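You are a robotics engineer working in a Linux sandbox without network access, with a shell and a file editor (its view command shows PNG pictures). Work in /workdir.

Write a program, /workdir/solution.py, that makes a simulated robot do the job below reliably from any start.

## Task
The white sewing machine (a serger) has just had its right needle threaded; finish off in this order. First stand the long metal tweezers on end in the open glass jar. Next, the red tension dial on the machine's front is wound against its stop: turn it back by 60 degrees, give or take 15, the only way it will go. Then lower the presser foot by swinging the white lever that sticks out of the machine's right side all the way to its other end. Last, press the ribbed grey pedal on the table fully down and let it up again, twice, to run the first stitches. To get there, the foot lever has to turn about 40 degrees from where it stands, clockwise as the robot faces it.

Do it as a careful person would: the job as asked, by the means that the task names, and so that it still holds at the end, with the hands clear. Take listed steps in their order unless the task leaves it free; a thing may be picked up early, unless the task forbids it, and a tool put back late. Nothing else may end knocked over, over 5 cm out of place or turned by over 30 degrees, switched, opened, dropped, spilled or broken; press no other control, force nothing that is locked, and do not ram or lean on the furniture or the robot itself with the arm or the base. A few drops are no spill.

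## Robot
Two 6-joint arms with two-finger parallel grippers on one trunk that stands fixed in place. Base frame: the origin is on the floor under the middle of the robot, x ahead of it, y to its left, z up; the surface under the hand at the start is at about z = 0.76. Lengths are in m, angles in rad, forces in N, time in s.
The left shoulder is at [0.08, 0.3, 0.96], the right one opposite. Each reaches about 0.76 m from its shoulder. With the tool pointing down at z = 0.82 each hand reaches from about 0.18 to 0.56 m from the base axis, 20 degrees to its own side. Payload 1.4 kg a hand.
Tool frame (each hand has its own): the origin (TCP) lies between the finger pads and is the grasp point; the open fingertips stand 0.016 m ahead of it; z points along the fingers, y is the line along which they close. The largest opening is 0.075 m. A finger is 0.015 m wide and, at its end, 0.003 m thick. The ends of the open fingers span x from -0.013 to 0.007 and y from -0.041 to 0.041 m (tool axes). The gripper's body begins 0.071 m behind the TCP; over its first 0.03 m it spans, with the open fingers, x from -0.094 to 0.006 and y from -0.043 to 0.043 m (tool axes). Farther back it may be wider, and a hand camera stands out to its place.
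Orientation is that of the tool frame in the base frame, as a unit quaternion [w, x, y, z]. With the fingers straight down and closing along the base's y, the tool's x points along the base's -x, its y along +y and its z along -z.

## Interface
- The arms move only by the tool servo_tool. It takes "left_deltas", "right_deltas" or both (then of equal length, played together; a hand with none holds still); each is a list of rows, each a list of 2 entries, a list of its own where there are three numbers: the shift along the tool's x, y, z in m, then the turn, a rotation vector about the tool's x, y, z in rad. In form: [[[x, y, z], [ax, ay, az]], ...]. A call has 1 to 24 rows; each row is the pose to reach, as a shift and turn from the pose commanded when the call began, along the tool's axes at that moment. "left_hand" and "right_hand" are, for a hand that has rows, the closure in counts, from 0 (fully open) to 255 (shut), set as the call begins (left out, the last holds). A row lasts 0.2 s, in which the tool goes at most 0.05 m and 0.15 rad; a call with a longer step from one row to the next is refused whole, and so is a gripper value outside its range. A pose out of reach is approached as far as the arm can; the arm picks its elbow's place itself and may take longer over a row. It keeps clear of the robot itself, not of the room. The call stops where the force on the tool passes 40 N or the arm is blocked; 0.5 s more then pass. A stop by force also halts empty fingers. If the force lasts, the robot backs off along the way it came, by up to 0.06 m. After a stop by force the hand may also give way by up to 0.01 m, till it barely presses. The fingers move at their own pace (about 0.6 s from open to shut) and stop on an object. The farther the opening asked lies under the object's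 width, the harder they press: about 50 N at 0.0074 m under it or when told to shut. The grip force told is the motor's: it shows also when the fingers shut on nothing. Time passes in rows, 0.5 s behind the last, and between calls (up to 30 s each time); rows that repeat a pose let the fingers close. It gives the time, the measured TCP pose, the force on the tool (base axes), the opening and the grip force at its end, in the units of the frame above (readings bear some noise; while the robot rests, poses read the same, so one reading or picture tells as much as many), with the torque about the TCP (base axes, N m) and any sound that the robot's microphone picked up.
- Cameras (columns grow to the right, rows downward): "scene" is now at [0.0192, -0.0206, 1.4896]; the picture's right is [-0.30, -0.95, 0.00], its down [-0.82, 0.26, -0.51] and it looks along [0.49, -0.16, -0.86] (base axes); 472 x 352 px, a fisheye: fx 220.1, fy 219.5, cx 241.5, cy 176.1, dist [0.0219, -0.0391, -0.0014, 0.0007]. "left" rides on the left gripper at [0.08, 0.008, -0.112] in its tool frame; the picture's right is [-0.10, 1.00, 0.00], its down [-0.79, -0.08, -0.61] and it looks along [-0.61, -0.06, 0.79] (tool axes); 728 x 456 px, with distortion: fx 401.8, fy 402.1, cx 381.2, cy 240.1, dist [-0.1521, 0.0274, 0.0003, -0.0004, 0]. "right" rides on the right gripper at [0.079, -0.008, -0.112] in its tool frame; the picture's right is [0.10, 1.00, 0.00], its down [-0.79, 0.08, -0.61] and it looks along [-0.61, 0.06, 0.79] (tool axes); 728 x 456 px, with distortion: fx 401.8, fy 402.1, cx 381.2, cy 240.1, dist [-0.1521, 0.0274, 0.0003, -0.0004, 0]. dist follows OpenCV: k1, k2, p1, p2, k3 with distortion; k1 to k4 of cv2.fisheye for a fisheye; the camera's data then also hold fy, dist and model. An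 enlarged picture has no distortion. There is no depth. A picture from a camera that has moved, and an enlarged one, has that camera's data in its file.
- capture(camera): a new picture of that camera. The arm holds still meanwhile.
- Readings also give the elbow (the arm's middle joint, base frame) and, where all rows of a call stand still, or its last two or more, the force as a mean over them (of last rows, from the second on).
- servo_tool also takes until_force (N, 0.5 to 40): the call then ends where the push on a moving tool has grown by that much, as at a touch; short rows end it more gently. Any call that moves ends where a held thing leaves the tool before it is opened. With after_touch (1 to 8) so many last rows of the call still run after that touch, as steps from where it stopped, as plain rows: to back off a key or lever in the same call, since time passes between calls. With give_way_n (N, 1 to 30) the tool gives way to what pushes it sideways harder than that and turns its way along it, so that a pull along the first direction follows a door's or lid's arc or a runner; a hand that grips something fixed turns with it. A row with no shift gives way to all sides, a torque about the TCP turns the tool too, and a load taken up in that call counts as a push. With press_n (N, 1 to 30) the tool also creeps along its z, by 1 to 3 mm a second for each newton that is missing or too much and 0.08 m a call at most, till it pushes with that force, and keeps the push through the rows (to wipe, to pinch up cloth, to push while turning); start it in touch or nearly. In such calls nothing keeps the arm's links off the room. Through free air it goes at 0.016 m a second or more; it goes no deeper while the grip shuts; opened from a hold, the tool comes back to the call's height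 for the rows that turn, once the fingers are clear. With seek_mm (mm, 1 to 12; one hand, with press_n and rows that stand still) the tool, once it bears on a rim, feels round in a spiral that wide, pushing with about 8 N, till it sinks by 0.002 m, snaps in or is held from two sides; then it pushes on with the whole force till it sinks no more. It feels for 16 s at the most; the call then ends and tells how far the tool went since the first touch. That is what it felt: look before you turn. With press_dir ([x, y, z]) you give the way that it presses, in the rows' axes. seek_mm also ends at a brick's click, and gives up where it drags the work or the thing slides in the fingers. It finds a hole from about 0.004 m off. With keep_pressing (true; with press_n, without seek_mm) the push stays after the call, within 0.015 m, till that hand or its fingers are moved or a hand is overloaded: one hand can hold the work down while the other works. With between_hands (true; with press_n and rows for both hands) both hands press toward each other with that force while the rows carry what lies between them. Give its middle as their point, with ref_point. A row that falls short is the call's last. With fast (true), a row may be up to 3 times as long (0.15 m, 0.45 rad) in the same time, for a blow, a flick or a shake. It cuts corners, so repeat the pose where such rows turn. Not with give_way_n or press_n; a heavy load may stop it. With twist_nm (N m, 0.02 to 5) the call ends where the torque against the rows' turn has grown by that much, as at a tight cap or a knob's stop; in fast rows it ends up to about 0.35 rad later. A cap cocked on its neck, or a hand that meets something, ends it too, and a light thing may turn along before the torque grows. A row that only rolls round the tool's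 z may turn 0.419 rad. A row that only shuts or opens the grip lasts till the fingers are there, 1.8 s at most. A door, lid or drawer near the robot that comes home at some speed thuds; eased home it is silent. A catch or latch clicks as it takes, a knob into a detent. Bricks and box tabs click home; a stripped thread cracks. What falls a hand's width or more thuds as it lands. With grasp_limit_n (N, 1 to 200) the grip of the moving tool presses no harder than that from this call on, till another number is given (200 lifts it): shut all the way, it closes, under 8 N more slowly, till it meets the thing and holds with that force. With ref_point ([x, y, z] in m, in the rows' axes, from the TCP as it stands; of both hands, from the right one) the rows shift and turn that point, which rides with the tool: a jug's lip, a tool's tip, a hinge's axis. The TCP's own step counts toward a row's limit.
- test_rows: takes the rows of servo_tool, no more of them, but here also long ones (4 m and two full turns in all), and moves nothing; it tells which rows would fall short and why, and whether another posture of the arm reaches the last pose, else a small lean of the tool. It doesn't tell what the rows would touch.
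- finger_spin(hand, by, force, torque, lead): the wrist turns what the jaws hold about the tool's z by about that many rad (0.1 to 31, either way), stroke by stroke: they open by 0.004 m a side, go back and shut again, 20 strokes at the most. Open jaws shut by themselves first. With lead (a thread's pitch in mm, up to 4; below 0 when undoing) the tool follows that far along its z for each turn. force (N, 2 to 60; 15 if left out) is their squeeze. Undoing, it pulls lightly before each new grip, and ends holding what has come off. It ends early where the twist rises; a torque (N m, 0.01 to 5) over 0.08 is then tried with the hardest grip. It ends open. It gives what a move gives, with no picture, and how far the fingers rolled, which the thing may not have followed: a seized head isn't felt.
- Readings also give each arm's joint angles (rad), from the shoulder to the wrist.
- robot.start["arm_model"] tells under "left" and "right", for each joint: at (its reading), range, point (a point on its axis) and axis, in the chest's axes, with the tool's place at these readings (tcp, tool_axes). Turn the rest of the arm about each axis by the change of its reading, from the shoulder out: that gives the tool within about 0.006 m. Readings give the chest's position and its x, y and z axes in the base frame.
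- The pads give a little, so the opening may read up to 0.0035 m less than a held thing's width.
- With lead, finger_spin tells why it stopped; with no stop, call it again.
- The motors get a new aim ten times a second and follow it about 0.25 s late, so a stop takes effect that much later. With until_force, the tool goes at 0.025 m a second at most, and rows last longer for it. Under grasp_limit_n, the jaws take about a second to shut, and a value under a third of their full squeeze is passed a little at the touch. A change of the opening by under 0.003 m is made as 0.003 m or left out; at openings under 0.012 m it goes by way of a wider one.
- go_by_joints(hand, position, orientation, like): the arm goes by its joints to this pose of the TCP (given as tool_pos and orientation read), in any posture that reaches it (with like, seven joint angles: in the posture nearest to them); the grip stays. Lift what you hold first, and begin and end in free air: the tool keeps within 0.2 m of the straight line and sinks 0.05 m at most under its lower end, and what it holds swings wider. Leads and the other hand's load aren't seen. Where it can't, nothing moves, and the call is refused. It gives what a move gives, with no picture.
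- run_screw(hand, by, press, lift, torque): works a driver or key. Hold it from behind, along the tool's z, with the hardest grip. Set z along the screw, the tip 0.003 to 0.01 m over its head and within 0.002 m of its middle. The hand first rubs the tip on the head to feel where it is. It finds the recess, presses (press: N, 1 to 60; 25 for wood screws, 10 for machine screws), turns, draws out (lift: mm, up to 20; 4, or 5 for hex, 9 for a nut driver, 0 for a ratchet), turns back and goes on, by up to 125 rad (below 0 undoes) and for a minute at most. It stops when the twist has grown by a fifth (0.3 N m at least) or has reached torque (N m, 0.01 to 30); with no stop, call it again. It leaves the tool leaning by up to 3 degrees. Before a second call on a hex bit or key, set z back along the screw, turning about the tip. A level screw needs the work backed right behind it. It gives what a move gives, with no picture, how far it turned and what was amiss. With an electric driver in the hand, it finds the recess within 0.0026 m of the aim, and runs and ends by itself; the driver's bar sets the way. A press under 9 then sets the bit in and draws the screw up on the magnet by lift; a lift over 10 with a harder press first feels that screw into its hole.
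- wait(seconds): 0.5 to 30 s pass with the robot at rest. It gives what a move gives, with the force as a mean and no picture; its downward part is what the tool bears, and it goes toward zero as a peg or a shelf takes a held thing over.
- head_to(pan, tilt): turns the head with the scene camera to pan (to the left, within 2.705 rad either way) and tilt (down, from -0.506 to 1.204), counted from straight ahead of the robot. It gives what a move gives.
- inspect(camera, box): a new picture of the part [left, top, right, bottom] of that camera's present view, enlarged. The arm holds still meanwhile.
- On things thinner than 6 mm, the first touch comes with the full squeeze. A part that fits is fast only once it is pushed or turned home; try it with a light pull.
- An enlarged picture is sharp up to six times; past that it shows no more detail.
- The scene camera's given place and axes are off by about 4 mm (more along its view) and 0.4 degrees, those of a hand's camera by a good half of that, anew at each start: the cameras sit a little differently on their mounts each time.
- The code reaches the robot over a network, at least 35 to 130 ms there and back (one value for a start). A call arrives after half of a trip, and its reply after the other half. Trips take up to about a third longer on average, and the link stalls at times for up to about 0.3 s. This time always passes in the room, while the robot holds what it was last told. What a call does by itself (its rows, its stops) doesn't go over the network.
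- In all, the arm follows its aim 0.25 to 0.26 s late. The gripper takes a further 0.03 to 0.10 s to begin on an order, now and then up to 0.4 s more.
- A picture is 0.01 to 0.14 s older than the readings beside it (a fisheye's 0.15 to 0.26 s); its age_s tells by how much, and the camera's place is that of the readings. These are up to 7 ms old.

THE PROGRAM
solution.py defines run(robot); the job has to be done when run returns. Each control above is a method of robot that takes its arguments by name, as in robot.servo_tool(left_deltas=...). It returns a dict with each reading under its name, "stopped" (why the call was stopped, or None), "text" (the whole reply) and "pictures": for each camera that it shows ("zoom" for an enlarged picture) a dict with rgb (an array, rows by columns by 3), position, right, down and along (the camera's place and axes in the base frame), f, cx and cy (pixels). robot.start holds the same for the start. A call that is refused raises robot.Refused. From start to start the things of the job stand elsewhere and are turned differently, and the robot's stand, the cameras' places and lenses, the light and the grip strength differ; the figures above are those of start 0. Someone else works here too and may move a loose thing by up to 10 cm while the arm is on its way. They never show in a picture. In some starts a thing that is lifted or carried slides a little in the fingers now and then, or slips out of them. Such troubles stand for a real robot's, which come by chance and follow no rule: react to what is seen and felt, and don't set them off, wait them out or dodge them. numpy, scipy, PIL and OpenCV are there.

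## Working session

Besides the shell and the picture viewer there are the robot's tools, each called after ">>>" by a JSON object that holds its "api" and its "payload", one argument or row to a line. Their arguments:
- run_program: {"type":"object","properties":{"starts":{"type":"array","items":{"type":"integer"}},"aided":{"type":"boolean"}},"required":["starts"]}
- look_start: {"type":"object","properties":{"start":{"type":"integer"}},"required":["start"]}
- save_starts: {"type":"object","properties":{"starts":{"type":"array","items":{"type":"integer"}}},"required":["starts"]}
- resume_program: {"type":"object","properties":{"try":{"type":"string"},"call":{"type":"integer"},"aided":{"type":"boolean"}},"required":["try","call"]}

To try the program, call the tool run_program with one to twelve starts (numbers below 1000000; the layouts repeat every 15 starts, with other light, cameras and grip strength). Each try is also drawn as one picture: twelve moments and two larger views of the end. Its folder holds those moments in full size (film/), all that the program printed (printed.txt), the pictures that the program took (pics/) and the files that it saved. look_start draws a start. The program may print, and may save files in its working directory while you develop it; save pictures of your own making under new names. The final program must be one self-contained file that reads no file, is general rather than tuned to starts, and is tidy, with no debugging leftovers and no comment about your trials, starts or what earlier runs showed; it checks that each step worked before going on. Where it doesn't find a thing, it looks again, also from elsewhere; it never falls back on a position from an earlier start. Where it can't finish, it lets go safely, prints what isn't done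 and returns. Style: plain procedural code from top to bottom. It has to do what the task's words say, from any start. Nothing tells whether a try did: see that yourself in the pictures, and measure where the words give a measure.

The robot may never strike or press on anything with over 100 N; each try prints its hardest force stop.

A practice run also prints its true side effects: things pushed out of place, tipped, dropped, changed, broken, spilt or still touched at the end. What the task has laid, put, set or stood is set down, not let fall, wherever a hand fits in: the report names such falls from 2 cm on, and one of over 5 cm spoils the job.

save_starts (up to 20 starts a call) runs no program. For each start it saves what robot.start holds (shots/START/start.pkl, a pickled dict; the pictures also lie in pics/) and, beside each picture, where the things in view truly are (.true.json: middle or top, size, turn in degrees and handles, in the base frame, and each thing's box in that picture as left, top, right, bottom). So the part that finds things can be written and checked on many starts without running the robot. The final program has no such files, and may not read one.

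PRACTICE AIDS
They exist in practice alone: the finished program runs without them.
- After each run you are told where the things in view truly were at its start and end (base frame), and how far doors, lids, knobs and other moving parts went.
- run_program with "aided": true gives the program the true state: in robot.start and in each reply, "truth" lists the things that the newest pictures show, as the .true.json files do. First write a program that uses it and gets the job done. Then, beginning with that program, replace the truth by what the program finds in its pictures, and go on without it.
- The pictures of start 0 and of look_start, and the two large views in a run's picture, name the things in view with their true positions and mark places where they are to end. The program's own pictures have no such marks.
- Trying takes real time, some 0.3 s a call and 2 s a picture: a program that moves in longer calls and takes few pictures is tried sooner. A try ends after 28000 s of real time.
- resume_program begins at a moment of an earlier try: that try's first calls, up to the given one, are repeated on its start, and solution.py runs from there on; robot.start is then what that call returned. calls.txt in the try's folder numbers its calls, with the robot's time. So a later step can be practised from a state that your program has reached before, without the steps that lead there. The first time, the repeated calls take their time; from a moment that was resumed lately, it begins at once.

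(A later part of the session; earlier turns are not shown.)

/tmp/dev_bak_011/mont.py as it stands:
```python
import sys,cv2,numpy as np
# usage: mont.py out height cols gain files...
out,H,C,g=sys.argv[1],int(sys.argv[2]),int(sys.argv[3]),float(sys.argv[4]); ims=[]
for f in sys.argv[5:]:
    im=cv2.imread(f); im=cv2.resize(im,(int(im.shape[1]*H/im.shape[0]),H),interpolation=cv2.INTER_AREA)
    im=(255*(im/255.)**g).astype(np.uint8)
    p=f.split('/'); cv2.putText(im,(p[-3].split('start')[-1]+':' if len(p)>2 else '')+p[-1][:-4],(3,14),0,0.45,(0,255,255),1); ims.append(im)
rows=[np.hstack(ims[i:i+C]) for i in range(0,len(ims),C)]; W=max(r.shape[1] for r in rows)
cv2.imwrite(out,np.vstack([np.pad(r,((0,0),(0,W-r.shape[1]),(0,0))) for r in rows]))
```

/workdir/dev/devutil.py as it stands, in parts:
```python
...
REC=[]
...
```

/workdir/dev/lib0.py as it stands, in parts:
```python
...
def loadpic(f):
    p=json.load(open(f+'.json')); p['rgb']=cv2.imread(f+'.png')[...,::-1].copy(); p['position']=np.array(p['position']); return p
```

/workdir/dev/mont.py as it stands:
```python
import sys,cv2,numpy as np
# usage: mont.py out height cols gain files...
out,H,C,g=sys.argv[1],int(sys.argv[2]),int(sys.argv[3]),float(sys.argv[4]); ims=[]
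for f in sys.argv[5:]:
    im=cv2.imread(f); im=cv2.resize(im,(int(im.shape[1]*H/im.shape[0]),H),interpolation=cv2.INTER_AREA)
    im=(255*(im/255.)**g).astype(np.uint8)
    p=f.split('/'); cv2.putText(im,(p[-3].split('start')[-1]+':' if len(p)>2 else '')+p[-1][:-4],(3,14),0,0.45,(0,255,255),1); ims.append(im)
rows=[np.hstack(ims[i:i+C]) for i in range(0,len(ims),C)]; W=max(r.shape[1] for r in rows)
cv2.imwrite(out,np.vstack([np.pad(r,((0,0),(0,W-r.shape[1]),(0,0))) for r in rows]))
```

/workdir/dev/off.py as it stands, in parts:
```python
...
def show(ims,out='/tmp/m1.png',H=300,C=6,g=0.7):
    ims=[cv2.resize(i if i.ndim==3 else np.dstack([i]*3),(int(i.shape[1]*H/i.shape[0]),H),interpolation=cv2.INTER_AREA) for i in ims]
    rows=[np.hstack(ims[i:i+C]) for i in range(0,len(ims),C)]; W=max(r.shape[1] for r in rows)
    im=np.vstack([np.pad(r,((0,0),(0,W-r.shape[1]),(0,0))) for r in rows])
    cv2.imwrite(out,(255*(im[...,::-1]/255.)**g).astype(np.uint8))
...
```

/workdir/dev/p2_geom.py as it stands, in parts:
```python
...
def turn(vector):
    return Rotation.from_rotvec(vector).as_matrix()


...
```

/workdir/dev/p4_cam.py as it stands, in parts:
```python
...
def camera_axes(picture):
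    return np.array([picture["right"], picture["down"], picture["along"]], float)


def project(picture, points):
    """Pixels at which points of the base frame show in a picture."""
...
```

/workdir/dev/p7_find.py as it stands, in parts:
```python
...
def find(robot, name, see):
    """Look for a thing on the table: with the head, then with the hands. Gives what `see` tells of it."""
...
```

>>> {"api": "run_program", "payload": {
  "starts": [4,18,24,28],
  "aided": true
}}

```text
start 4: the program ran to its end; ended at 273 s after 225 calls; force stops 0; side effects: none; picture: runs/012_start4/film.png
truly, at the start (base frame, m): button jar middle [0.267, -0.251, 0.809], turned -171.0 degrees; foot lever middle [0.357, -0.651, 0.951], turned to 36.0 degrees (shut -8.0, open 36.0); pedal middle [0.136, -0.56, 0.797], turned to -0.0 degrees (shut 0.0, open 12.0); feed dog middle [0.484, -0.463, 0.869], slid to 0.0 (shut -0.003, open 0.003); needle bar middle [0.483, -0.466, 0.927], slid to 0.0 (shut 0.0, open 0.025); presser foot middle [0.497, -0.477, 0.892], slid to 0.005 (shut -0.001, open 0.005); front cover middle [0.309, -0.493, 0.786], turned to 90.0 degrees (shut 0.0, open 90.0); white thread tail middle [0.543, -0.486, 0.872]; serger middle [0.455, -0.599, 1.005], turned -135.0 degrees; woven swatch middle [0.572, -0.121, 0.761], its own corners [[0.554, -0.046, 0.761], [0.498, -0.11, 0.761], [0.59, -0.194, 0.761], [0.645, -0.13, 0.761]], 100% lying open; pin dish middle [0.648, -0.264, 0.771], turned -135.0 degrees; pin cushion middle [0.658, -0.423, 0.783], turned -135.0 degrees; needle pack middle [0.732, -0.237, 0.763], turned -141.0 degrees; woven swatch middle [0.656, -0.043, 0.761], its own corners [[0.65, 0.034, 0.761], [0.585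, -0.021, 0.761], [0.663, -0.119, 0.761], [0.728, -0.064, 0.761]], 100% lying open; laminated threading chart middle [0.726, -0.502, 0.896], turned -135.0 degrees; foot control middle [0.136, -0.56, 0.769], turned -135.0 degrees
truly, at the end (base frame, m): tweezers middle [0.269, -0.248, 0.831], turned -123.0 degrees; button jar middle [0.267, -0.251, 0.809], turned -171.0 degrees; foot lever middle [0.357, -0.651, 0.951], turned to 36.0 degrees (shut -8.0, open 36.0); pedal middle [0.136, -0.56, 0.797], turned to -0.0 degrees (shut 0.0, open 12.0)
truly, parts that move: foot lever turns from -8 (shut) to 36 (open) degrees: 36 at the start, 36 to 36 on the way, 36 at the end; pedal turns from 0 (shut) to 12 (open) degrees: -0 at the start, -0 to -0 on the way, -0 at the end; feed dog slides from -3 (shut) to 3 (open) mm: 0 at the start, 0 to 0 on the way, 0 at the end; needle bar slides from 0 (shut) to 25 (open) mm: 0 at the start, 0 to 0 on the way, 0 at the end; presser foot slides from -1 (shut) to 5 (open) mm: 5 at the start, 5 to 5 on the way, 5 at the end; front cover turns from 0 (shut) to 90 (open) degrees: 90 at the start, 90 to 90 on the way, 90 at the end; red tension dial turns from -60 (shut) to 60 (open) degrees: -60 at the start, -60 to -60 on the way, -60 at the end; blue tension dial turns from -60 (shut) to 60 (open) degrees: -0 at the start, -0 to -0 on the way, -0 at the end

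start 18: the program ran to its end; ended at 208 s after 196 calls; force stops 0; side effects: none; picture: runs/012_start18/film.png
truly, at the start (base frame, m): button jar middle [0.283, 0.026, 0.809], turned 112.0 degrees; foot lever middle [0.712, -0.158, 0.951], turned to 36.0 degrees (shut -8.0, open 36.0); pedal middle [0.492, -0.25, 0.797], turned to -0.0 degrees (shut 0.0, open 12.0); foot control middle [0.492, -0.25, 0.769], turned -90.0 degrees; woven swatch middle [0.49, 0.369, 0.761], its own corners [[0.424, 0.409, 0.761], [0.43, 0.324, 0.761], [0.555, 0.33, 0.761], [0.549, 0.414, 0.761]], 100% lying open; serger plug middle [0.485, -0.435, 0.801], turned -90.0 degrees; woven swatch middle [0.495, 0.484, 0.761], its own corners [[0.436, 0.533, 0.761], [0.429, 0.449, 0.761], [0.553, 0.435, 0.761], [0.56, 0.519, 0.761]], 100% lying open; pin dish middle [0.645, 0.322, 0.771], turned -90.0 degrees; front cover middle [0.567, -0.08, 0.786], turned to 90.0 degrees (shut 0.0, open 90.0); lint brush middle [0.621, 0.469, 0.765], turned -85.0 degrees; serger cord middle [0.694, -0.31, 0.792]; needle pack middle [0.685, 0.4, 0.763], turned -96.0 degrees; jersey swatch middle [0.49, 0.594, 0.76], its own corners [[0.425, 0.635, 0.76], [0.429, 0.55, 0.76], [0.554, 0.554, 0.76], [0.55, 0.638, 0.76]], 100% lying open; foot control cord middle [0.717, -0.238, 0.788]; looper air button middle [0.664, -0.085, 0.86], slid to -0.0 (shut 0.0, open 0.002); thread cone middle [0.712, -0.429, 0.84], turned -20.0 degrees
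truly, at the end (base frame, m): tweezers middle [0.284, 0.031, 0.831], turned -77.0 degrees; button jar middle [0.283, 0.027, 0.809], turned 112.0 degrees; foot lever middle [0.712, -0.158, 0.951], turned to 36.0 degrees (shut -8.0, open 36.0); pedal middle [0.492, -0.25, 0.797], turned to -0.0 degrees (shut 0.0, open 12.0)
truly, parts that move: foot lever turns from -8 (shut) to 36 (open) degrees: 36 at the start, 36 to 36 on the way, 36 at the end; pedal turns from 0 (shut) to 12 (open) degrees: -0 at the start, -0 to -0 on the way, -0 at the end; front cover turns from 0 (shut) to 90 (open) degrees: 90 at the start, 90 to 90 on the way, 90 at the end; looper air button slides from 0 (shut) to 2 (open) mm: -0 at the start, -0 to -0 on the way, -0 at the end; threading lever turns from 0 (shut) to 80 (open) degrees: -0 at the start, -0 to -0 on the way, -0 at the end; looper fine-tuning knob turns from -90 (shut) to 50 (open) degrees: -0 at the start, -0 to -0 on the way, -0 at the end; red tension dial turns from -60 (shut) to 60 (open) degrees: -60 at the start, -60 to -60 on the way, -60 at the end; green tension dial turns from -60 (shut) to 60 (open) degrees: -0 at the start, -0 to -0 on the way, -0 at the end

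start 24: the program ran to its end; ended at 194 s after 172 calls; force stops 0; side effects: none; picture: runs/012_start24/film.png
truly, at the start (base frame, m): tweezers middle [0.302, -0.257, 0.764], turned -126.0 degrees; button jar middle [0.353, -0.055, 0.809], turned -30.0 degrees; foot lever middle [0.662, -0.158, 0.951], turned to 36.0 degrees (shut -8.0, open 36.0); pedal middle [0.442, -0.25, 0.797], turned to -0.0 degrees (shut 0.0, open 12.0); foot control middle [0.442, -0.25, 0.769], turned -90.0 degrees; woven swatch middle [0.44, 0.369, 0.761], its own corners [[0.374, 0.409, 0.761], [0.38, 0.324, 0.761], [0.505, 0.33, 0.761], [0.499, 0.414, 0.761]], 100% lying open; serger plug middle [0.435, -0.435, 0.801], turned -90.0 degrees; tweezer leg middle [0.302, -0.247, 0.764], turned to -0.0 degrees (shut 0.0, open 5.0); woven swatch middle [0.445, 0.484, 0.761], its own corners [[0.386, 0.533, 0.761], [0.379, 0.449, 0.761], [0.503, 0.435, 0.761], [0.51, 0.519, 0.761]], 100% lying open; pin dish middle [0.595, 0.322, 0.771], turned -90.0 degrees; serger cord middle [0.644, -0.31, 0.792]; lint brush middle [0.571, 0.469, 0.765], turned -85.0 degrees; front cover middle [0.517, -0.08, 0.786], turned to 90.0 degrees (shut 0.0, open 90.0); needle pack middle [0.635, 0.4, 0.763], turned -96.0 degrees; foot control cord middle [0.667, -0.238, 0.788]; thread cone middle [0.662, -0.429, 0.84], turned -20.0 degrees
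truly, at the end (base frame, m): tweezers middle [0.353, -0.051, 0.831], turned -64.0 degrees; button jar middle [0.353, -0.055, 0.809], turned -30.0 degrees; foot lever middle [0.662, -0.158, 0.951], turned to 36.0 degrees (shut -8.0, open 36.0); pedal middle [0.442, -0.25, 0.797], turned to -0.0 degrees (shut 0.0, open 12.0)
truly, parts that move: foot lever turns from -8 (shut) to 36 (open) degrees: 36 at the start, 36 to 36 on the way, 36 at the end; pedal turns from 0 (shut) to 12 (open) degrees: -0 at the start, -0 to -0 on the way, -0 at the end; tweezer leg turns from 0 (shut) to 5 (open) degrees: -0 at the start, -0 to 4.6 on the way, -0 at the end; front cover turns from 0 (shut) to 90 (open) degrees: 90 at the start, 90 to 90 on the way, 90 at the end; looper air button slides from 0 (shut) to 2 (open) mm: -0 at the start, -0 to -0 on the way, -0 at the end; threading lever turns from 0 (shut) to 80 (open) degrees: -0 at the start, -0 to -0 on the way, -0 at the end; looper fine-tuning knob turns from -90 (shut) to 50 (open) degrees: -0 at the start, -0 to -0 on the way, -0 at the end; red tension dial turns from -60 (shut) to 60 (open) degrees: -60 at the start, -60 to -60 on the way, -60 at the end

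start 28: the program crashed; ended at 1601 s after 1093 calls; force stops 0; side effects: none; picture: runs/012_start28/film.png
truly, at the start (base frame, m): tweezers middle [0.42, 0.02, 0.764], turned 45.0 degrees; button jar middle [0.245, 0.196, 0.809], turned 107.0 degrees; pedal middle [0.525, 0.171, 0.797], turned to -0.0 degrees (shut 0.0, open 12.0); front cover middle [0.458, 0.344, 0.786], turned to 90.0 degrees (shut 0.0, open 90.0); threading lever middle [0.492, 0.421, 0.823], turned to -0.0 degrees (shut 0.0, open 80.0); looper fine-tuning knob middle [0.519, 0.469, 0.878], turned to -0.0 degrees (shut -90.0, open 50.0); foot control middle [0.525, 0.171, 0.769], turned -45.0 degrees; serger middle [0.564, 0.49, 1.005], turned -45.0 degrees; foot control cord middle [0.676, 0.339, 0.788]; tweezer leg middle [0.419, 0.01, 0.764], turned to -0.0 degrees (shut 0.0, open 5.0); serger cord middle [0.71, 0.272, 0.792]; serger plug middle [0.651, 0.035, 0.801], turned -45.0 degrees; cherry board top [0.754, 0.205, 0.782], turned -45.0 degrees; thread cone middle [0.806, 0.2, 0.84], turned 25.0 degrees; thread cone middle [0.795, 0.463, 0.849], turned 75.0 degrees; pin dish middle [0.228, 0.684, 0.771], turned -45.0 degrees
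truly, at the end (base frame, m): tweezers middle [0.158, 0.398, 0.764], turned 41.0 degrees; button jar middle [0.245, 0.196, 0.809], turned 107.0 degrees; foot lever middle [0.615, 0.392, 0.951], turned to 36.0 degrees (shut -8.0, open 36.0); pedal middle [0.525, 0.171, 0.797], turned to -0.0 degrees (shut 0.0, open 12.0); tweezer leg middle [0.148, 0.397, 0.764], turned to -0.0 degrees (shut 0.0, open 5.0); front cover middle [0.458, 0.344, 0.786], turned to 90.0 degrees (shut 0.0, open 90.0); woven swatch middle [0.085, 0.607, 0.761], its own corners [[0.011, 0.589, 0.761], [0.075, 0.534, 0.761], [0.159, 0.625, 0.761], [0.095, 0.681, 0.761]], 100% lying open; serger middle [0.564, 0.49, 1.005], turned -45.0 degrees; pin dish middle [0.228, 0.684, 0.771], turned -45.0 degrees; pin cushion middle [0.388, 0.693, 0.783], turned -45.0 degrees; woven swatch middle [0.008, 0.692, 0.761], its own corners [[-0.069, 0.685, 0.761], [-0.014, 0.621, 0.761], [0.083, 0.698, 0.761], [0.029, 0.763, 0.761]], 100% lying open; needle pack middle [0.202, 0.767, 0.763], turned -51.0 degrees; foot control middle [0.525, 0.171, 0.769], turned -45.0 degrees; lint brush middle [0.108, 0.77, 0.765], turned -40.0 degrees; laminated threading chart middle [0.467, 0.761, 0.896], turned -45.0 degrees; workbook middle [0.501, 0.74, 0.897], turned -45.0 degrees
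truly, parts that move: pedal turns from 0 (shut) to 12 (open) degrees: -0 at the start, -0 to -0 on the way, -0 at the end; front cover turns from 0 (shut) to 90 (open) degrees: 90 at the start, 90 to 90 on the way, 90 at the end; threading lever turns from 0 (shut) to 80 (open) degrees: -0 at the start, -0 to -0 on the way, -0 at the end; looper fine-tuning knob turns from -90 (shut) to 50 (open) degrees: -0 at the start, -0 to -0 on the way, -0 at the end; tweezer leg turns from 0 (shut) to 5 (open) degrees: -0 at the start, -0 to 4.6 on the way, -0 at the end; foot lever turns from -8 (shut) to 36 (open) degrees: 36 at the start, 36 to 36 on the way, 36 at the end; red tension dial turns from -60 (shut) to 60 (open) degrees: -60 at the start, -60 to -60 on the way, -60 at the end; green tension dial turns from -60 (shut) to 60 (open) degrees: -0 at the start, -0 to -0 on the way, -0 at the end
Traceback (most recent call last):
  File "solution.py", line 1049, in run
    stand_tweezers(robot)
    ~~~~~~~~~~~~~~^^^^^^^
  File "solution.py", line 893, in stand_tweezers
    return put_in_jar(robot, *take_tweezers(robot))
                              ~~~~~~~~~~~~~^^^^^^^
  File "solution.py", line 763, in take_tweezers
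    middle, to_tips = find(robot, "tweezers", see_tweezers); log('tw found',middle,tr('tweezers','centre'))
                      ~~~~^^^^^^^^^^^^^^^^^^^^^^^^^^^^^^^^^
  File "solution.py", line 744, in find
    raise RuntimeError(f"the {name} can't be found")
RuntimeError: the tweezers can't be found
```

```bash
cd /workdir; for s in 4 18 24; do echo == $s; grep -v " push " runs/012_start$s/log.txt | cut -c1-230; done; echo == 28; grep -v " push " runs/012_start28/log.txt | cut -c1-230 | head -70
```

```text
== 4
35s find pedal 0.9 [ 0.134  -0.5535  0.803 ]
46s find jar 0.82 [ 0.2605 -0.2436  0.858 ]
78s find tweezers 0.37 [ 0.0164 -0.6435  0.767 ]
87s find tweezers 0.43 [ 0.2749 -0.5433  0.767 ]
95s find tweezers 0.37 [ 0.4743 -0.467   0.767 ]
162s hand find tweezers 0.57 [ 0.2773 -0.5625  0.767 ]
167s hand find tweezers 0.55 [ 0.2773 -0.5593  0.767 ]
171s hand find tweezers 0 [ 0.4743 -0.467   0.767 ]
176s hand find tweezers 0.6 [ 0.0372 -0.4915  0.767 ]
181s hand find tweezers 0.75 [ 0.038  -0.4875  0.767 ]
181s tw found [ 0.038  -0.4875  0.767 ] [0.037, -0.486, 0.764]
181s [(0.71, 'right', (1, 1, 0))]
190s find jar 0.82 [ 0.2605 -0.2436  0.858 ]
195s jar [ 0.2605 -0.2436  0.858 ] by hand 0.5052050352096558 [ 0.2613 -0.2524  0.858 ] [0.267, -0.251, 0.809]
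199s tw by hand 0.74 [ 0.038  -0.4899  0.767 ] 72.0 [0.037, -0.486, 0.764] 72.0
199s [(0.75, 'right', (1, 1, 0))]
208s tw low 0.94 [ 0.038  -0.4915  0.767 ] 72.0 [0.037, -0.486, 0.764]
217s down [-0.0001  0.0006  0.0014] [-0.7  0.6  3.2]
219s shut [0.0005 0.0005 0.0014] 0.002
222s lifted 0.002 tip err tool [-6.0849 -1.3002 46.8324] dir [ 0.9435 -0.0035  0.3313] tip-jar [-209.0353 -177.9498   20.5672]
227s find jar 0.82 [ 0.2605 -0.2436  0.858 ]
230s jar seen 0.84 [0. 0. 0.]
230s place 0.5765335524852613 [60. 20.]
240s jar seen 0.81 [0. 0. 0.]
240s over 0.002 tip err tool [-4.7621  1.7199 46.0341] dir [0.948  0.0125 0.3179] tip-jar [15.8464 39.8464 74.0177]
240s held 0.98 [-9. -0. -6.] [ 0.9397 -0.      0.342 ]
240s place 0.8952802448803402 [75. 20.]
244s jar seen 0.79 [0. 0. 0.]
244s over 0.002 tip err tool [2.7089 0.6293 3.8452] dir [0.9481 0.0058 0.3179] tip-jar [-8.0493  1.7021 78.8557]
244s held 0.99 [-11.   0.  -8.] [ 0.9397 -0.      0.342 ]
249s jar seen 0.77 [0. 0. 0.]
249s mouth 0.002 tip err tool [0.6698 0.4827 5.3302] dir [0.9465 0.0019 0.3226] tip-jar [-4.9728  0.2711 27.2724]
249s held 0.99 [-12.   0.  -8.] [0.9397 0.     0.342 ]
261s floor at -0.002999999999999982
263s floor 0.002 tip err tool [1.9206 1.7894 2.1792] dir [0.9537 0.0139 0.3003] tip-jar [-11.1663 -17.6656 -42.9971]
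265s []
273s jar seen 0.79 [0. 0. 0.]
273s end 0.0299 
273s standing 0.9844101667404175
== 18
29s find pedal 0.97 [ 0.497  -0.2545  0.803 ]
37s find jar 0.86 [0.2844 0.0263 0.858 ]
45s find tweezers 0.68 [ 0.2252 -0.2969  0.767 ]
45s tw found [ 0.2252 -0.2969  0.767 ] [0.22, -0.293, 0.764]
45s [(1.23, 'right', (1, 1, 0.25)), (0.74, 'right', (1, 1, 0))]
97s find jar 0.83 [0.2844 0.0263 0.858 ]
102s jar [0.2844 0.0263 0.858 ] by hand 0.6387550234794617 [0.282  0.0199 0.858 ] [0.283, 0.026, 0.809]
107s tw by hand 0.54 [ 0.2388 -0.2817  0.767 ] -152.0 [0.22, -0.293, 0.764] -153.0
107s TROUBLE the tweezers aren't where they were ['taken'] [0.22, -0.293, 0.764] [0.283, 0.026, 0.809]
118s find jar 0.85 [0.2844 0.0263 0.858 ]
125s find tweezers 0.68 [ 0.2252 -0.2969  0.767 ]
125s tw found [ 0.2252 -0.2969  0.767 ] [0.22, -0.293, 0.764]
125s [(1.23, 'right', (1, 1, 0.25)), (0.74, 'right', (1, 1, 0))]
133s find jar 0.86 [0.2844 0.0263 0.858 ]
140s jar [0.2844 0.0263 0.858 ] by hand 0.5946241617202759 [0.2772 0.0215 0.858 ] [0.283, 0.026, 0.809]
144s tw by hand 0.65 [ 0.222  -0.2905  0.767 ] -152.0 [0.22, -0.293, 0.764] -153.0
144s [(1.23, 'right', (1, 1, 0.25)), (0.57, 'right', (1, 1, 0))]
152s tw low 0.68 [ 0.218  -0.2897  0.767 ] -155.0 [0.22, -0.293, 0.764]
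160s down [0.0008 0.0001 0.0034] [2.9 0.7 2.9]
162s shut [0.0007 0.0004 0.0033] 0.0021
165s lifted 0.0021 tip err tool [-6.8859 -0.9281 29.1406] dir [ 0.9037 -0.0166  0.4279] tip-jar [-121.787  -352.9527   33.7633]
169s find jar 0.86 [0.2844 0.0263 0.858 ]
172s jar seen 0.85 [0. 0. 0.]
172s place 0.9476401224401702 [75. 10.]
177s jar seen 0.79 [0.  0.8 0. ]
177s over 0.0021 tip err tool [-1.1374  1.6921 22.3026] dir [ 0.9156 -0.0036  0.4022] tip-jar [-5.3055  9.6945 75.0709]
177s held 0.99 [-10.1425   0.      -8.7823] [ 0.9112 -0.      0.4119]
177s place 0.9476401224401702 [75. 10.]
181s jar seen 0.78 [0.  0.8 0. ]
181s over 0.0021 tip err tool [5.2584 1.8363 4.3998] dir [ 0.919  -0.0045  0.3943] tip-jar [-8.4517 -2.807  78.3627]
181s held 0.99 [-10.3899  -0.      -7.8134] [ 0.9112 -0.      0.4119]
187s jar seen 0.78 [0.  0.8 0. ]
187s mouth 0.0021 tip err tool [4.359  2.6091 5.1473] dir [ 0.9156 -0.0029  0.4021] tip-jar [-7.4517 -3.807  21.3627]
187s held 0.8 [-10.3899  -0.      -7.8134] [0.8963 0.     0.4434]
198s floor at -0.003999999999999983
200s floor 0.0021 tip err tool [3.3703 2.1365 5.0609] dir [ 0.9121 -0.0034  0.4099] tip-jar [ -6.3146  -8.5728 -44.0656]
201s []
208s jar seen 0.83 [0.  0.8 0. ]
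208s end 0.03 
208s standing 0.745990514755249
== 24
34s find pedal 0.97 [ 0.4499 -0.2566  0.803 ]
42s find jar 0.86 [ 0.3554 -0.0562  0.858 ]
50s find tweezers 0.81 [ 0.3116 -0.2594  0.767 ]
50s tw found [ 0.3116 -0.2594  0.767 ] [0.302, -0.257, 0.764]
50s [(0.66, 'right', (-1, 1, 0.25)), (0.46, 'right', (-1, -1, 0.35)), (0.44, 'right', (1, 1, 0)), (0.04, 'right', (-1, 1, 0))]
108s find jar 0.87 [ 0.3554 -0.0562  0.858 ]
112s jar [ 0.3554 -0.0562  0.858 ] by hand 0.6111825108528137 [ 0.3474 -0.0562  0.858 ] [0.353, -0.055, 0.809]
121s tw by hand 0.83 [ 0.3004 -0.2522  0.767 ] -126.0 [0.302, -0.257, 0.764] -126.0
121s [(0.57, 'right', (1, 1, 0)), (0.52, 'right', (-1, 1, 0.25)), (0.37, 'right', (-1, -1, 0.35))]
134s tw low 0.85 [ 0.3028 -0.2546  0.767 ] -126.0 [0.302, -0.257, 0.764]
145s down [-0.0011  0.0001 -0.0003] [ 0.8 -0.6  2.9]
146s shut [-0.001  -0.     -0.0003] 0.002
149s lifted 0.002 tip err tool [2.8672 0.6253 3.524 ] dir [0.9998 0.0032 0.0175] tip-jar [-102.2512 -260.5543   66.    ]
154s find jar 0.85 [ 0.3554 -0.0562  0.858 ]
156s jar seen 0.86 [0. 0. 0.]
156s place 0.9476401224401702 [75. 10.]
162s jar seen 0.86 [0. 0. 0.]
162s over 0.002 tip err tool [ 2.6097 -1.5763 -0.2505] dir [ 0.9999 -0.0094  0.0041] tip-jar [-2.3088 -3.6983 82.1189]
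162s held 0.99 [-14.  -0.  -3.] [ 1.  0. -0.]
168s jar seen 0.83 [0. 0. 0.]
168s mouth 0.002 tip err tool [1.7743 0.3101 3.5255] dir [0.9999 0.0023 0.0141] tip-jar [-6.4698  2.4341 25.9784]
168s held 0.89 [-14.   0.  -2.] [ 0.9994 -0.     -0.0349]
182s floor at 0.0020000000000000226
184s floor 0.002 tip err tool [-0.768  -0.3945  2.5393] dir [ 1.     -0.0061 -0.0024] tip-jar [ -3.      -5.5783 -44.1009]
186s []
194s jar seen 0.81 [0. 0. 0.]
194s end 0.03 
194s standing 0.8349031805992126
== 28
30s find pedal 0.9 [0.5185 0.1701 0.803 ]
38s find jar 0.84 [0.2369 0.1927 0.858 ]
46s find tweezers 0.83 [0.4176 0.0178 0.767 ]
46s tw found [0.4176 0.0178 0.767 ] [0.42, 0.02, 0.764]
46s [(1.16, 'left', (1, 1, 0.25)), (1.03, 'left', (1, 1, 0)), (0.85, 'left', (1, -1, 0.35)), (0.78, 'right', (1, -1, 0.35))]
100s find jar 0.85 [0.2369 0.1919 0.858 ]
104s jar [0.2369 0.1919 0.858 ] by hand 0.5407962203025818 [0.2385 0.1999 0.858 ] [0.245, 0.196, 0.809]
108s tw by hand 0.65 [0.4184 0.0162 0.767 ] 46.0 [0.42, 0.02, 0.764] 45.0
108s [(1.16, 'left', (1, 1, 0.25)), (1.16, 'left', (1, 1, 0)), (0.85, 'left', (1, -1, 0.35)), (0.42, 'left', (-1, 1, 0))]
116s tw low 0.75 [0.42  0.017 0.767] 45.0 [0.42, 0.02, 0.764]
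125s down [0.0003 0.0001 0.0053] [-2.9  3.6  1.2]
127s shut [0.0002 0.0003 0.0049] 0.002
130s lifted 0.002 tip err tool [0.7277 0.7528 6.4197] dir [ 0.9687 -0.0044  0.2481] tip-jar [ 228.8679 -124.8269   72.    ]
207s hand find jar 0.04 [0.5553 0.1011 0.858 ]
220s hand find jar 0.29 [0.2399 0.1911 0.858 ]
225s hand find jar 0.4 [0.2364 0.1899 0.858 ]
228s hand find jar 0.61 [0.2356 0.1923 0.858 ]
230s hand find jar 0 [0.1489 0.2055 0.76  ]
231s hand find jar 0 [0.0575 0.2978 0.76  ]
236s hand find jar 0.07 [0.6829 0.1662 0.858 ]
240s hand find jar 0.2 [0.2539 0.1842 0.858 ]
244s hand find jar 0.37 [0.2464 0.1893 0.858 ]
247s hand find jar 0.62 [0.2392 0.1901 0.858 ]
251s hand find jar 0.38 [0.2437 0.1913 0.858 ]
254s hand find jar 0.63 [0.2389 0.1897 0.858 ]
257s jar seen 0.84 [-1.6  2.4  0. ]
257s place 0.8952802448803402 [270.  20.]
265s jar seen 0.71 [-1.6  3.2  0. ]
265s over 0.0749 tip err tool [ 245.5909  -30.4788 -131.2366] dir [ 0.3647  0.7748 -0.5164] tip-jar [-28.5468 248.9918 -45.    ]
265s TROUBLE the tweezers aren't in the fingers ['5.56 times; it has an f, cx and cy of its own'] [0.158, 0.398, 0.764] [0.245, 0.196, 0.809]
284s find jar 0.86 [0.2365 0.1921 0.858 ]
318s find tweezers 0.54 [0.6628 0.2869 0.767 ]
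326s find tweezers 0.33 [0.3805 0.2954 0.767 ]
335s find tweezers 0.3 [0.1494 0.3999 0.767 ]
344s find tweezers 0.3 [0.1503 0.3996 0.767 ]
352s hand find tweezers 0.49 [0.666  0.2813 0.767 ]
357s hand find tweezers 0.51 [0.6668 0.2821 0.767 ]
364s hand find tweezers 0.42 [0.4037 0.2498 0.767 ]
369s hand find tweezers 0.4 [0.3701 0.2922 0.767 ]
376s hand find tweezers 0.39 [0.151  0.3991 0.767 ]
381s hand find tweezers 0.43 [0.1518 0.3999 0.767 ]
387s hand find tweezers 0.43 [0.1527 0.3996 0.767 ]
391s hand find tweezers 0.43 [0.1511 0.4004 0.767 ]
408s hand find tweezers 0.21 [0.4951 0.075  0.767 ]
421s hand find tweezers 0.17 [ 0.3716 -0.1303  0.767 ]
428s hand find tweezers 0.24 [0.3122 0.2445 0.767 ]
432s hand find tweezers 0 [0.1359 0.2057 0.76  ]
434s hand find tweezers 0 [0.0444 0.2981 0.76  ]
438s hand find tweezers 0.17 [0.5179 0.0888 0.767 ]
444s hand find tweezers 0.38 [0.3792 0.29   0.767 ]
449s hand find tweezers 0.4 [0.3776 0.282  0.767 ]
456s hand find tweezers 0.39 [0.3837 0.2832 0.767 ]
460s hand find tweezers 0.44 [0.3821 0.2848 0.767 ]
467s hand find tweezers 0.38 [0.1515 0.3988 0.767 ]
474s hand find tweezers 0.41 [0.1515 0.4012 0.767 ]
480s hand find tweezers 0.43 [0.1512 0.3991 0.767 ]
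485s hand find tweezers 0.45 [0.152  0.3999 0.767 ]
492s hand find tweezers 0.38 [0.7254 0.1867 0.767 ]
498s hand find tweezers 0.38 [0.5974 0.2411 0.767 ]
504s hand find tweezers 0.33 [0.5748 0.2143 0.767 ]
509s hand find tweezers 0.37 [0.7132 0.1927 0.767 ]
515s hand find tweezers 0.54 [0.4601 0.2803 0.767 ]
520s hand find tweezers 0.48 [0.4673 0.2771 0.767 ]
527s hand find tweezers 0.43 [0.1511 0.403  0.767 ]
532s hand find tweezers 0.4 [0.1519 0.3998 0.767 ]
538s hand find tweezers 0.38 [0.1516 0.4018 0.767 ]
544s hand find tweezers 0.45 [0.1516 0.3994 0.767 ]
544s TROUBLE the tweezers can't be found ['taken'] [0.158, 0.398, 0.764] [0.245, 0.196, 0.809]
557s find jar 0.86 [0.2373 0.1921 0.858 ]
590s find tweezers 0.54 [0.6628 0.2869 0.767 ]
```

```bash
cd /workdir
ls runs/012_start28/pics | grep -c png; python - <<'E'
exec(open('/workdir/dev/off.py').read())
ims=[]
for s in (4,18,24,28):
    R=pickle.load(open(f'runs/012_start{s}/REC.pkl','rb'))
    for r in R:
        if r['name'] in('above',): ims.append(r['picture']['rgb'])
import os
fs=sorted(glob.glob('runs/012_start28/pics/*.png'),key=lambda f:int(os.path.basename(f).split('_')[0]))
for f in fs:
    n=int(os.path.basename(f).split('_')[0])
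    if 250<n<330: print(os.path.basename(f),end=' ')
show(ims,H=400,C=3)
E
grep -n "" runs/012_start28/calls.txt | sed -n '255,330p' | cut -c1-90 | grep -i "inspect\|capture"
```

```text
385
251_scene.png 252_zoom.png 257_scene.png 258_zoom.png 268_scene.png 269_zoom.png 272_scene.png 273_zoom.png 276_scene.png 277_zoom.png 280_scene.png 281_zoom.png 284_scene.png 285_zoom.png 288_scene.png 289_zoom.png 292_scene.png 293_zoom.png 296_scene.png 297_zoom.png 300_scene.png 301_zoom.png 304_scene.png 305_zoom.png 308_scene.png 309_zoom.png 312_scene.png 313_zoom.png 316_scene.png 317_zoom.png 320_scene.png 321_zoom.png 324_scene.png 325_zoom.png 329_left.png 255:255 287.2 s inspect
258:258 292.1 s capture
259:259 292.1 s inspect
262:262 297.1 s capture
263:263 297.2 s inspect
266:266 302.5 s capture
267:267 302.6 s inspect
270:270 307.7 s capture
271:271 307.8 s inspect
274:274 313.3 s capture
275:275 313.3 s inspect
278:278 318.2 s capture
279:279 318.2 s inspect
282:282 322.0 s capture
283:283 322.1 s inspect
286:286 326.4 s capture
287:287 326.5 s inspect
290:290 330.4 s capture
291:291 330.5 s inspect
294:294 335.2 s capture
295:295 335.3 s inspect
298:298 338.9 s capture
299:299 339.0 s inspect
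302:302 343.8 s capture
303:303 343.8 s inspect
307:307 352.4 s capture
310:310 356.8 s capture
314:314 363.8 s capture
317:317 368.6 s capture
321:321 376.0 s capture
324:324 380.6 s capture
328:328 386.7 s capture
```

View /tmp/m1.png

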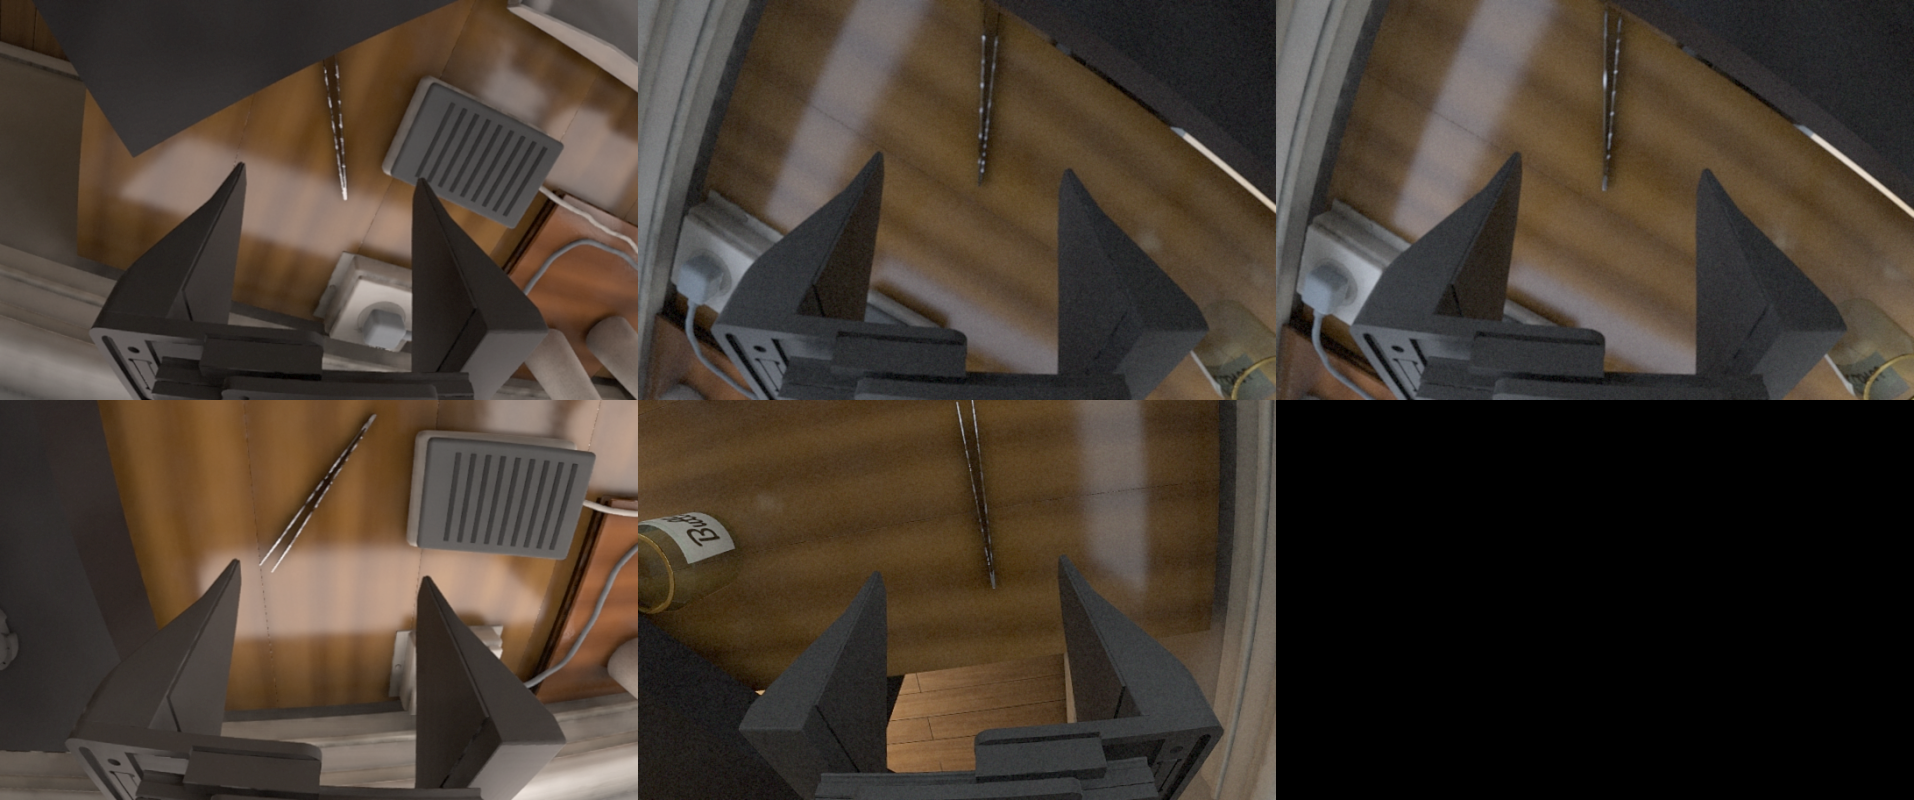

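```bash
cd /workdir; python dev/mont.py /tmp/m1.png 450 3 0.7 runs/012_start28/pics/{297_zoom,305_zoom,325_zoom,329_left}.png $(ls runs/012_start28/pics/3{4,5}?_left.png | head -2); python -c "
import cv2;print(cv2.imread('/workdir/runs/012_start24/pics/'+sorted(f for f in __import__('os').listdir('/workdir/runs/012_start24/pics') if 'zoom.png' in f)[9]).shape)"
```

```text
(472, 472, 3)
```

View /tmp/m1.png

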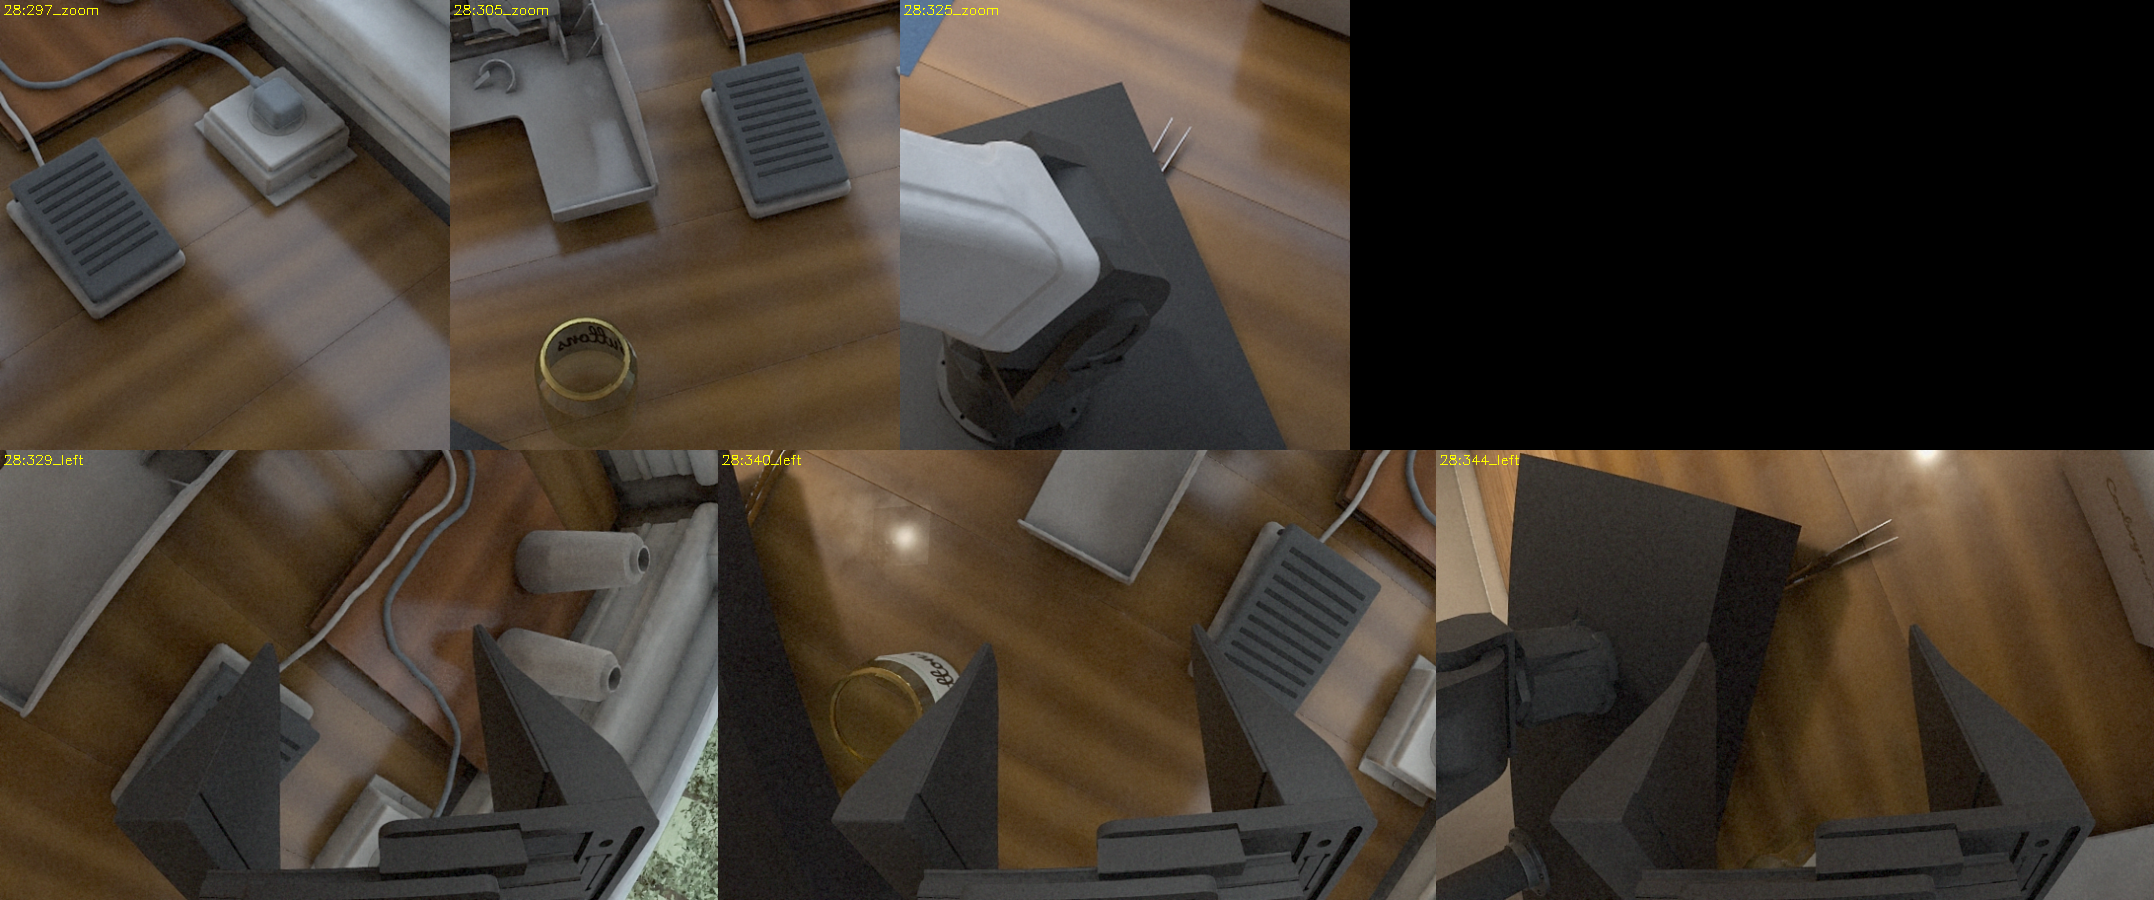

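```bash
cd /workdir; cat > /tmp/a4.py <<'E'
exec(open('/workdir/dev/off.py').read())
P=loadpic('runs/012_start28/pics/344_left'); print(P['position'],P.get('model'))
from scipy.optimize import least_squares
for px in ((299,58),(364,76),(84,4)):
    px=np.array(px)*456/450
    r=least_squares(lambda v:project(P,np.array([0.155,v[0],v[1]]))-px,[0.4,0.85]); print(px,r.x)
ims=[]
def box(P,lo,hi):
    im=(255*(P['rgb']/255.)**.6).astype(np.uint8).copy()
    import itertools
    C=np.array(list(itertools.product(*zip(lo,hi))))
    for a in C:
        for b in C:
            if (a!=b).sum()==1:
                pts=np.linspace(a,b,200); loc=(pts-P['position'])@camera_axes(P).T
                ok=(loc[:,2]>0.02)&(np.hypot(loc[:,0],loc[:,1])<1.3*loc[:,2])
                for u in project(P,pts[ok]): cv2.circle(im,tuple(int(x) for x in u),1,(0,255,0),-1)
    return im
for s in (4,18,24):
    for r in pickle.load(open(f'runs/012_start{s}/REC.pkl','rb')):
        if r['name'] in('above','lifted'): ims.append(box(r['picture'],[-.11,-.4,.83],[.155,.4,.89]))
show(ims[:2]+ims[3:],H=400,C=3,g=1)
E
python /tmp/a4.py
```

```text
[0.297 0.43  1.023] radial
[302.987  58.773] [0.437 0.855]
[368.853  77.013] [0.44  0.788]
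[85.12   4.053] [0.433 0.961]
```

View /tmp/m1.png

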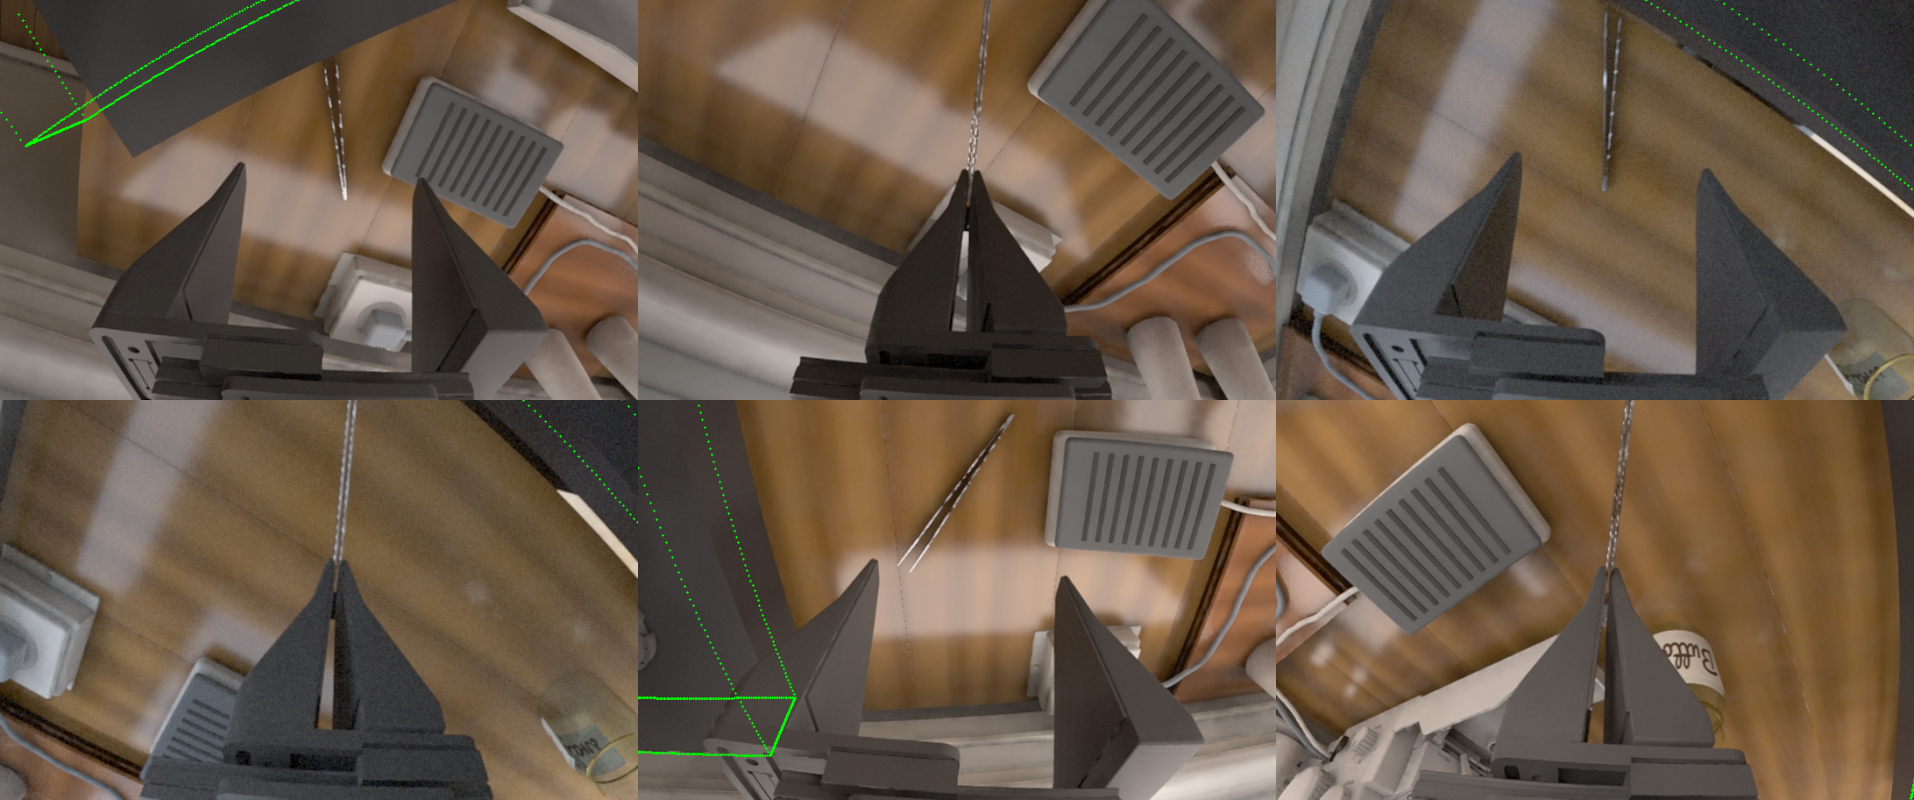

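```bash
cd /workdir; cat > /tmp/a5.py <<'E'
exec(open('/workdir/dev/off.py').read())
A=loadpic('runs/012_start28/pics/344_left'); Z=loadpic('runs/012_start28/pics/325_zoom')
get=lambda s:[r['picture'] for r in pickle.load(open(f'runs/012_start{s}/REC.pkl','rb')) if r['name']=='above'][0]
B=get(4); C=get(24); k=456/400
def online(P,a,b,px):
    u=project(P,np.linspace(a,b,2000)); return np.linalg.norm(u-px,axis=1).min()
def res(v):
    x0,x1,y,z0,z1=v[:5]
    A2=dict(A); R=turn(v[5:8]); A2['right'],A2['down'],A2['along']=camera_axes(A)@R.T
    r=[project(A2,np.array([x1,y,z1]))-[303,58.8],project(A2,np.array([x1,y,z0]))-[368.9,77],project(A2,np.array([x0,y,z1]))-[85,4],
       project(Z,np.array([x1,y,z1]))-np.array([222,82])*472/450, project(B,np.array([x0,-y,z1]))-np.array([133,157])*k,
       [online(B,[x0,-y,z1],[x1,-y,z1],np.array([398,0])*k),online(C,[x1,-.4,z0],[x1,-.1,z0],np.array([737-638,3])*k),online(C,[x1,-.4,z0],[x1,-.1,z0],np.array([800-638,218])*k)],v[5:8]*100]
    return np.concatenate(r)
r=least_squares(res,[-.02,.155,.43,.8,.87,0,0,0]); print(r.x,r.fun)
E
python /tmp/a5.py
```

```text
[-0.078  0.16   0.429  0.792  0.859 -0.042 -0.005  0.006] [  0.03    0.423   0.206   1.193  -0.315  -0.647   0.056   0.2    -5.947 -10.53   11.596   2.424   3.898  -4.154  -0.473   0.642]
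```

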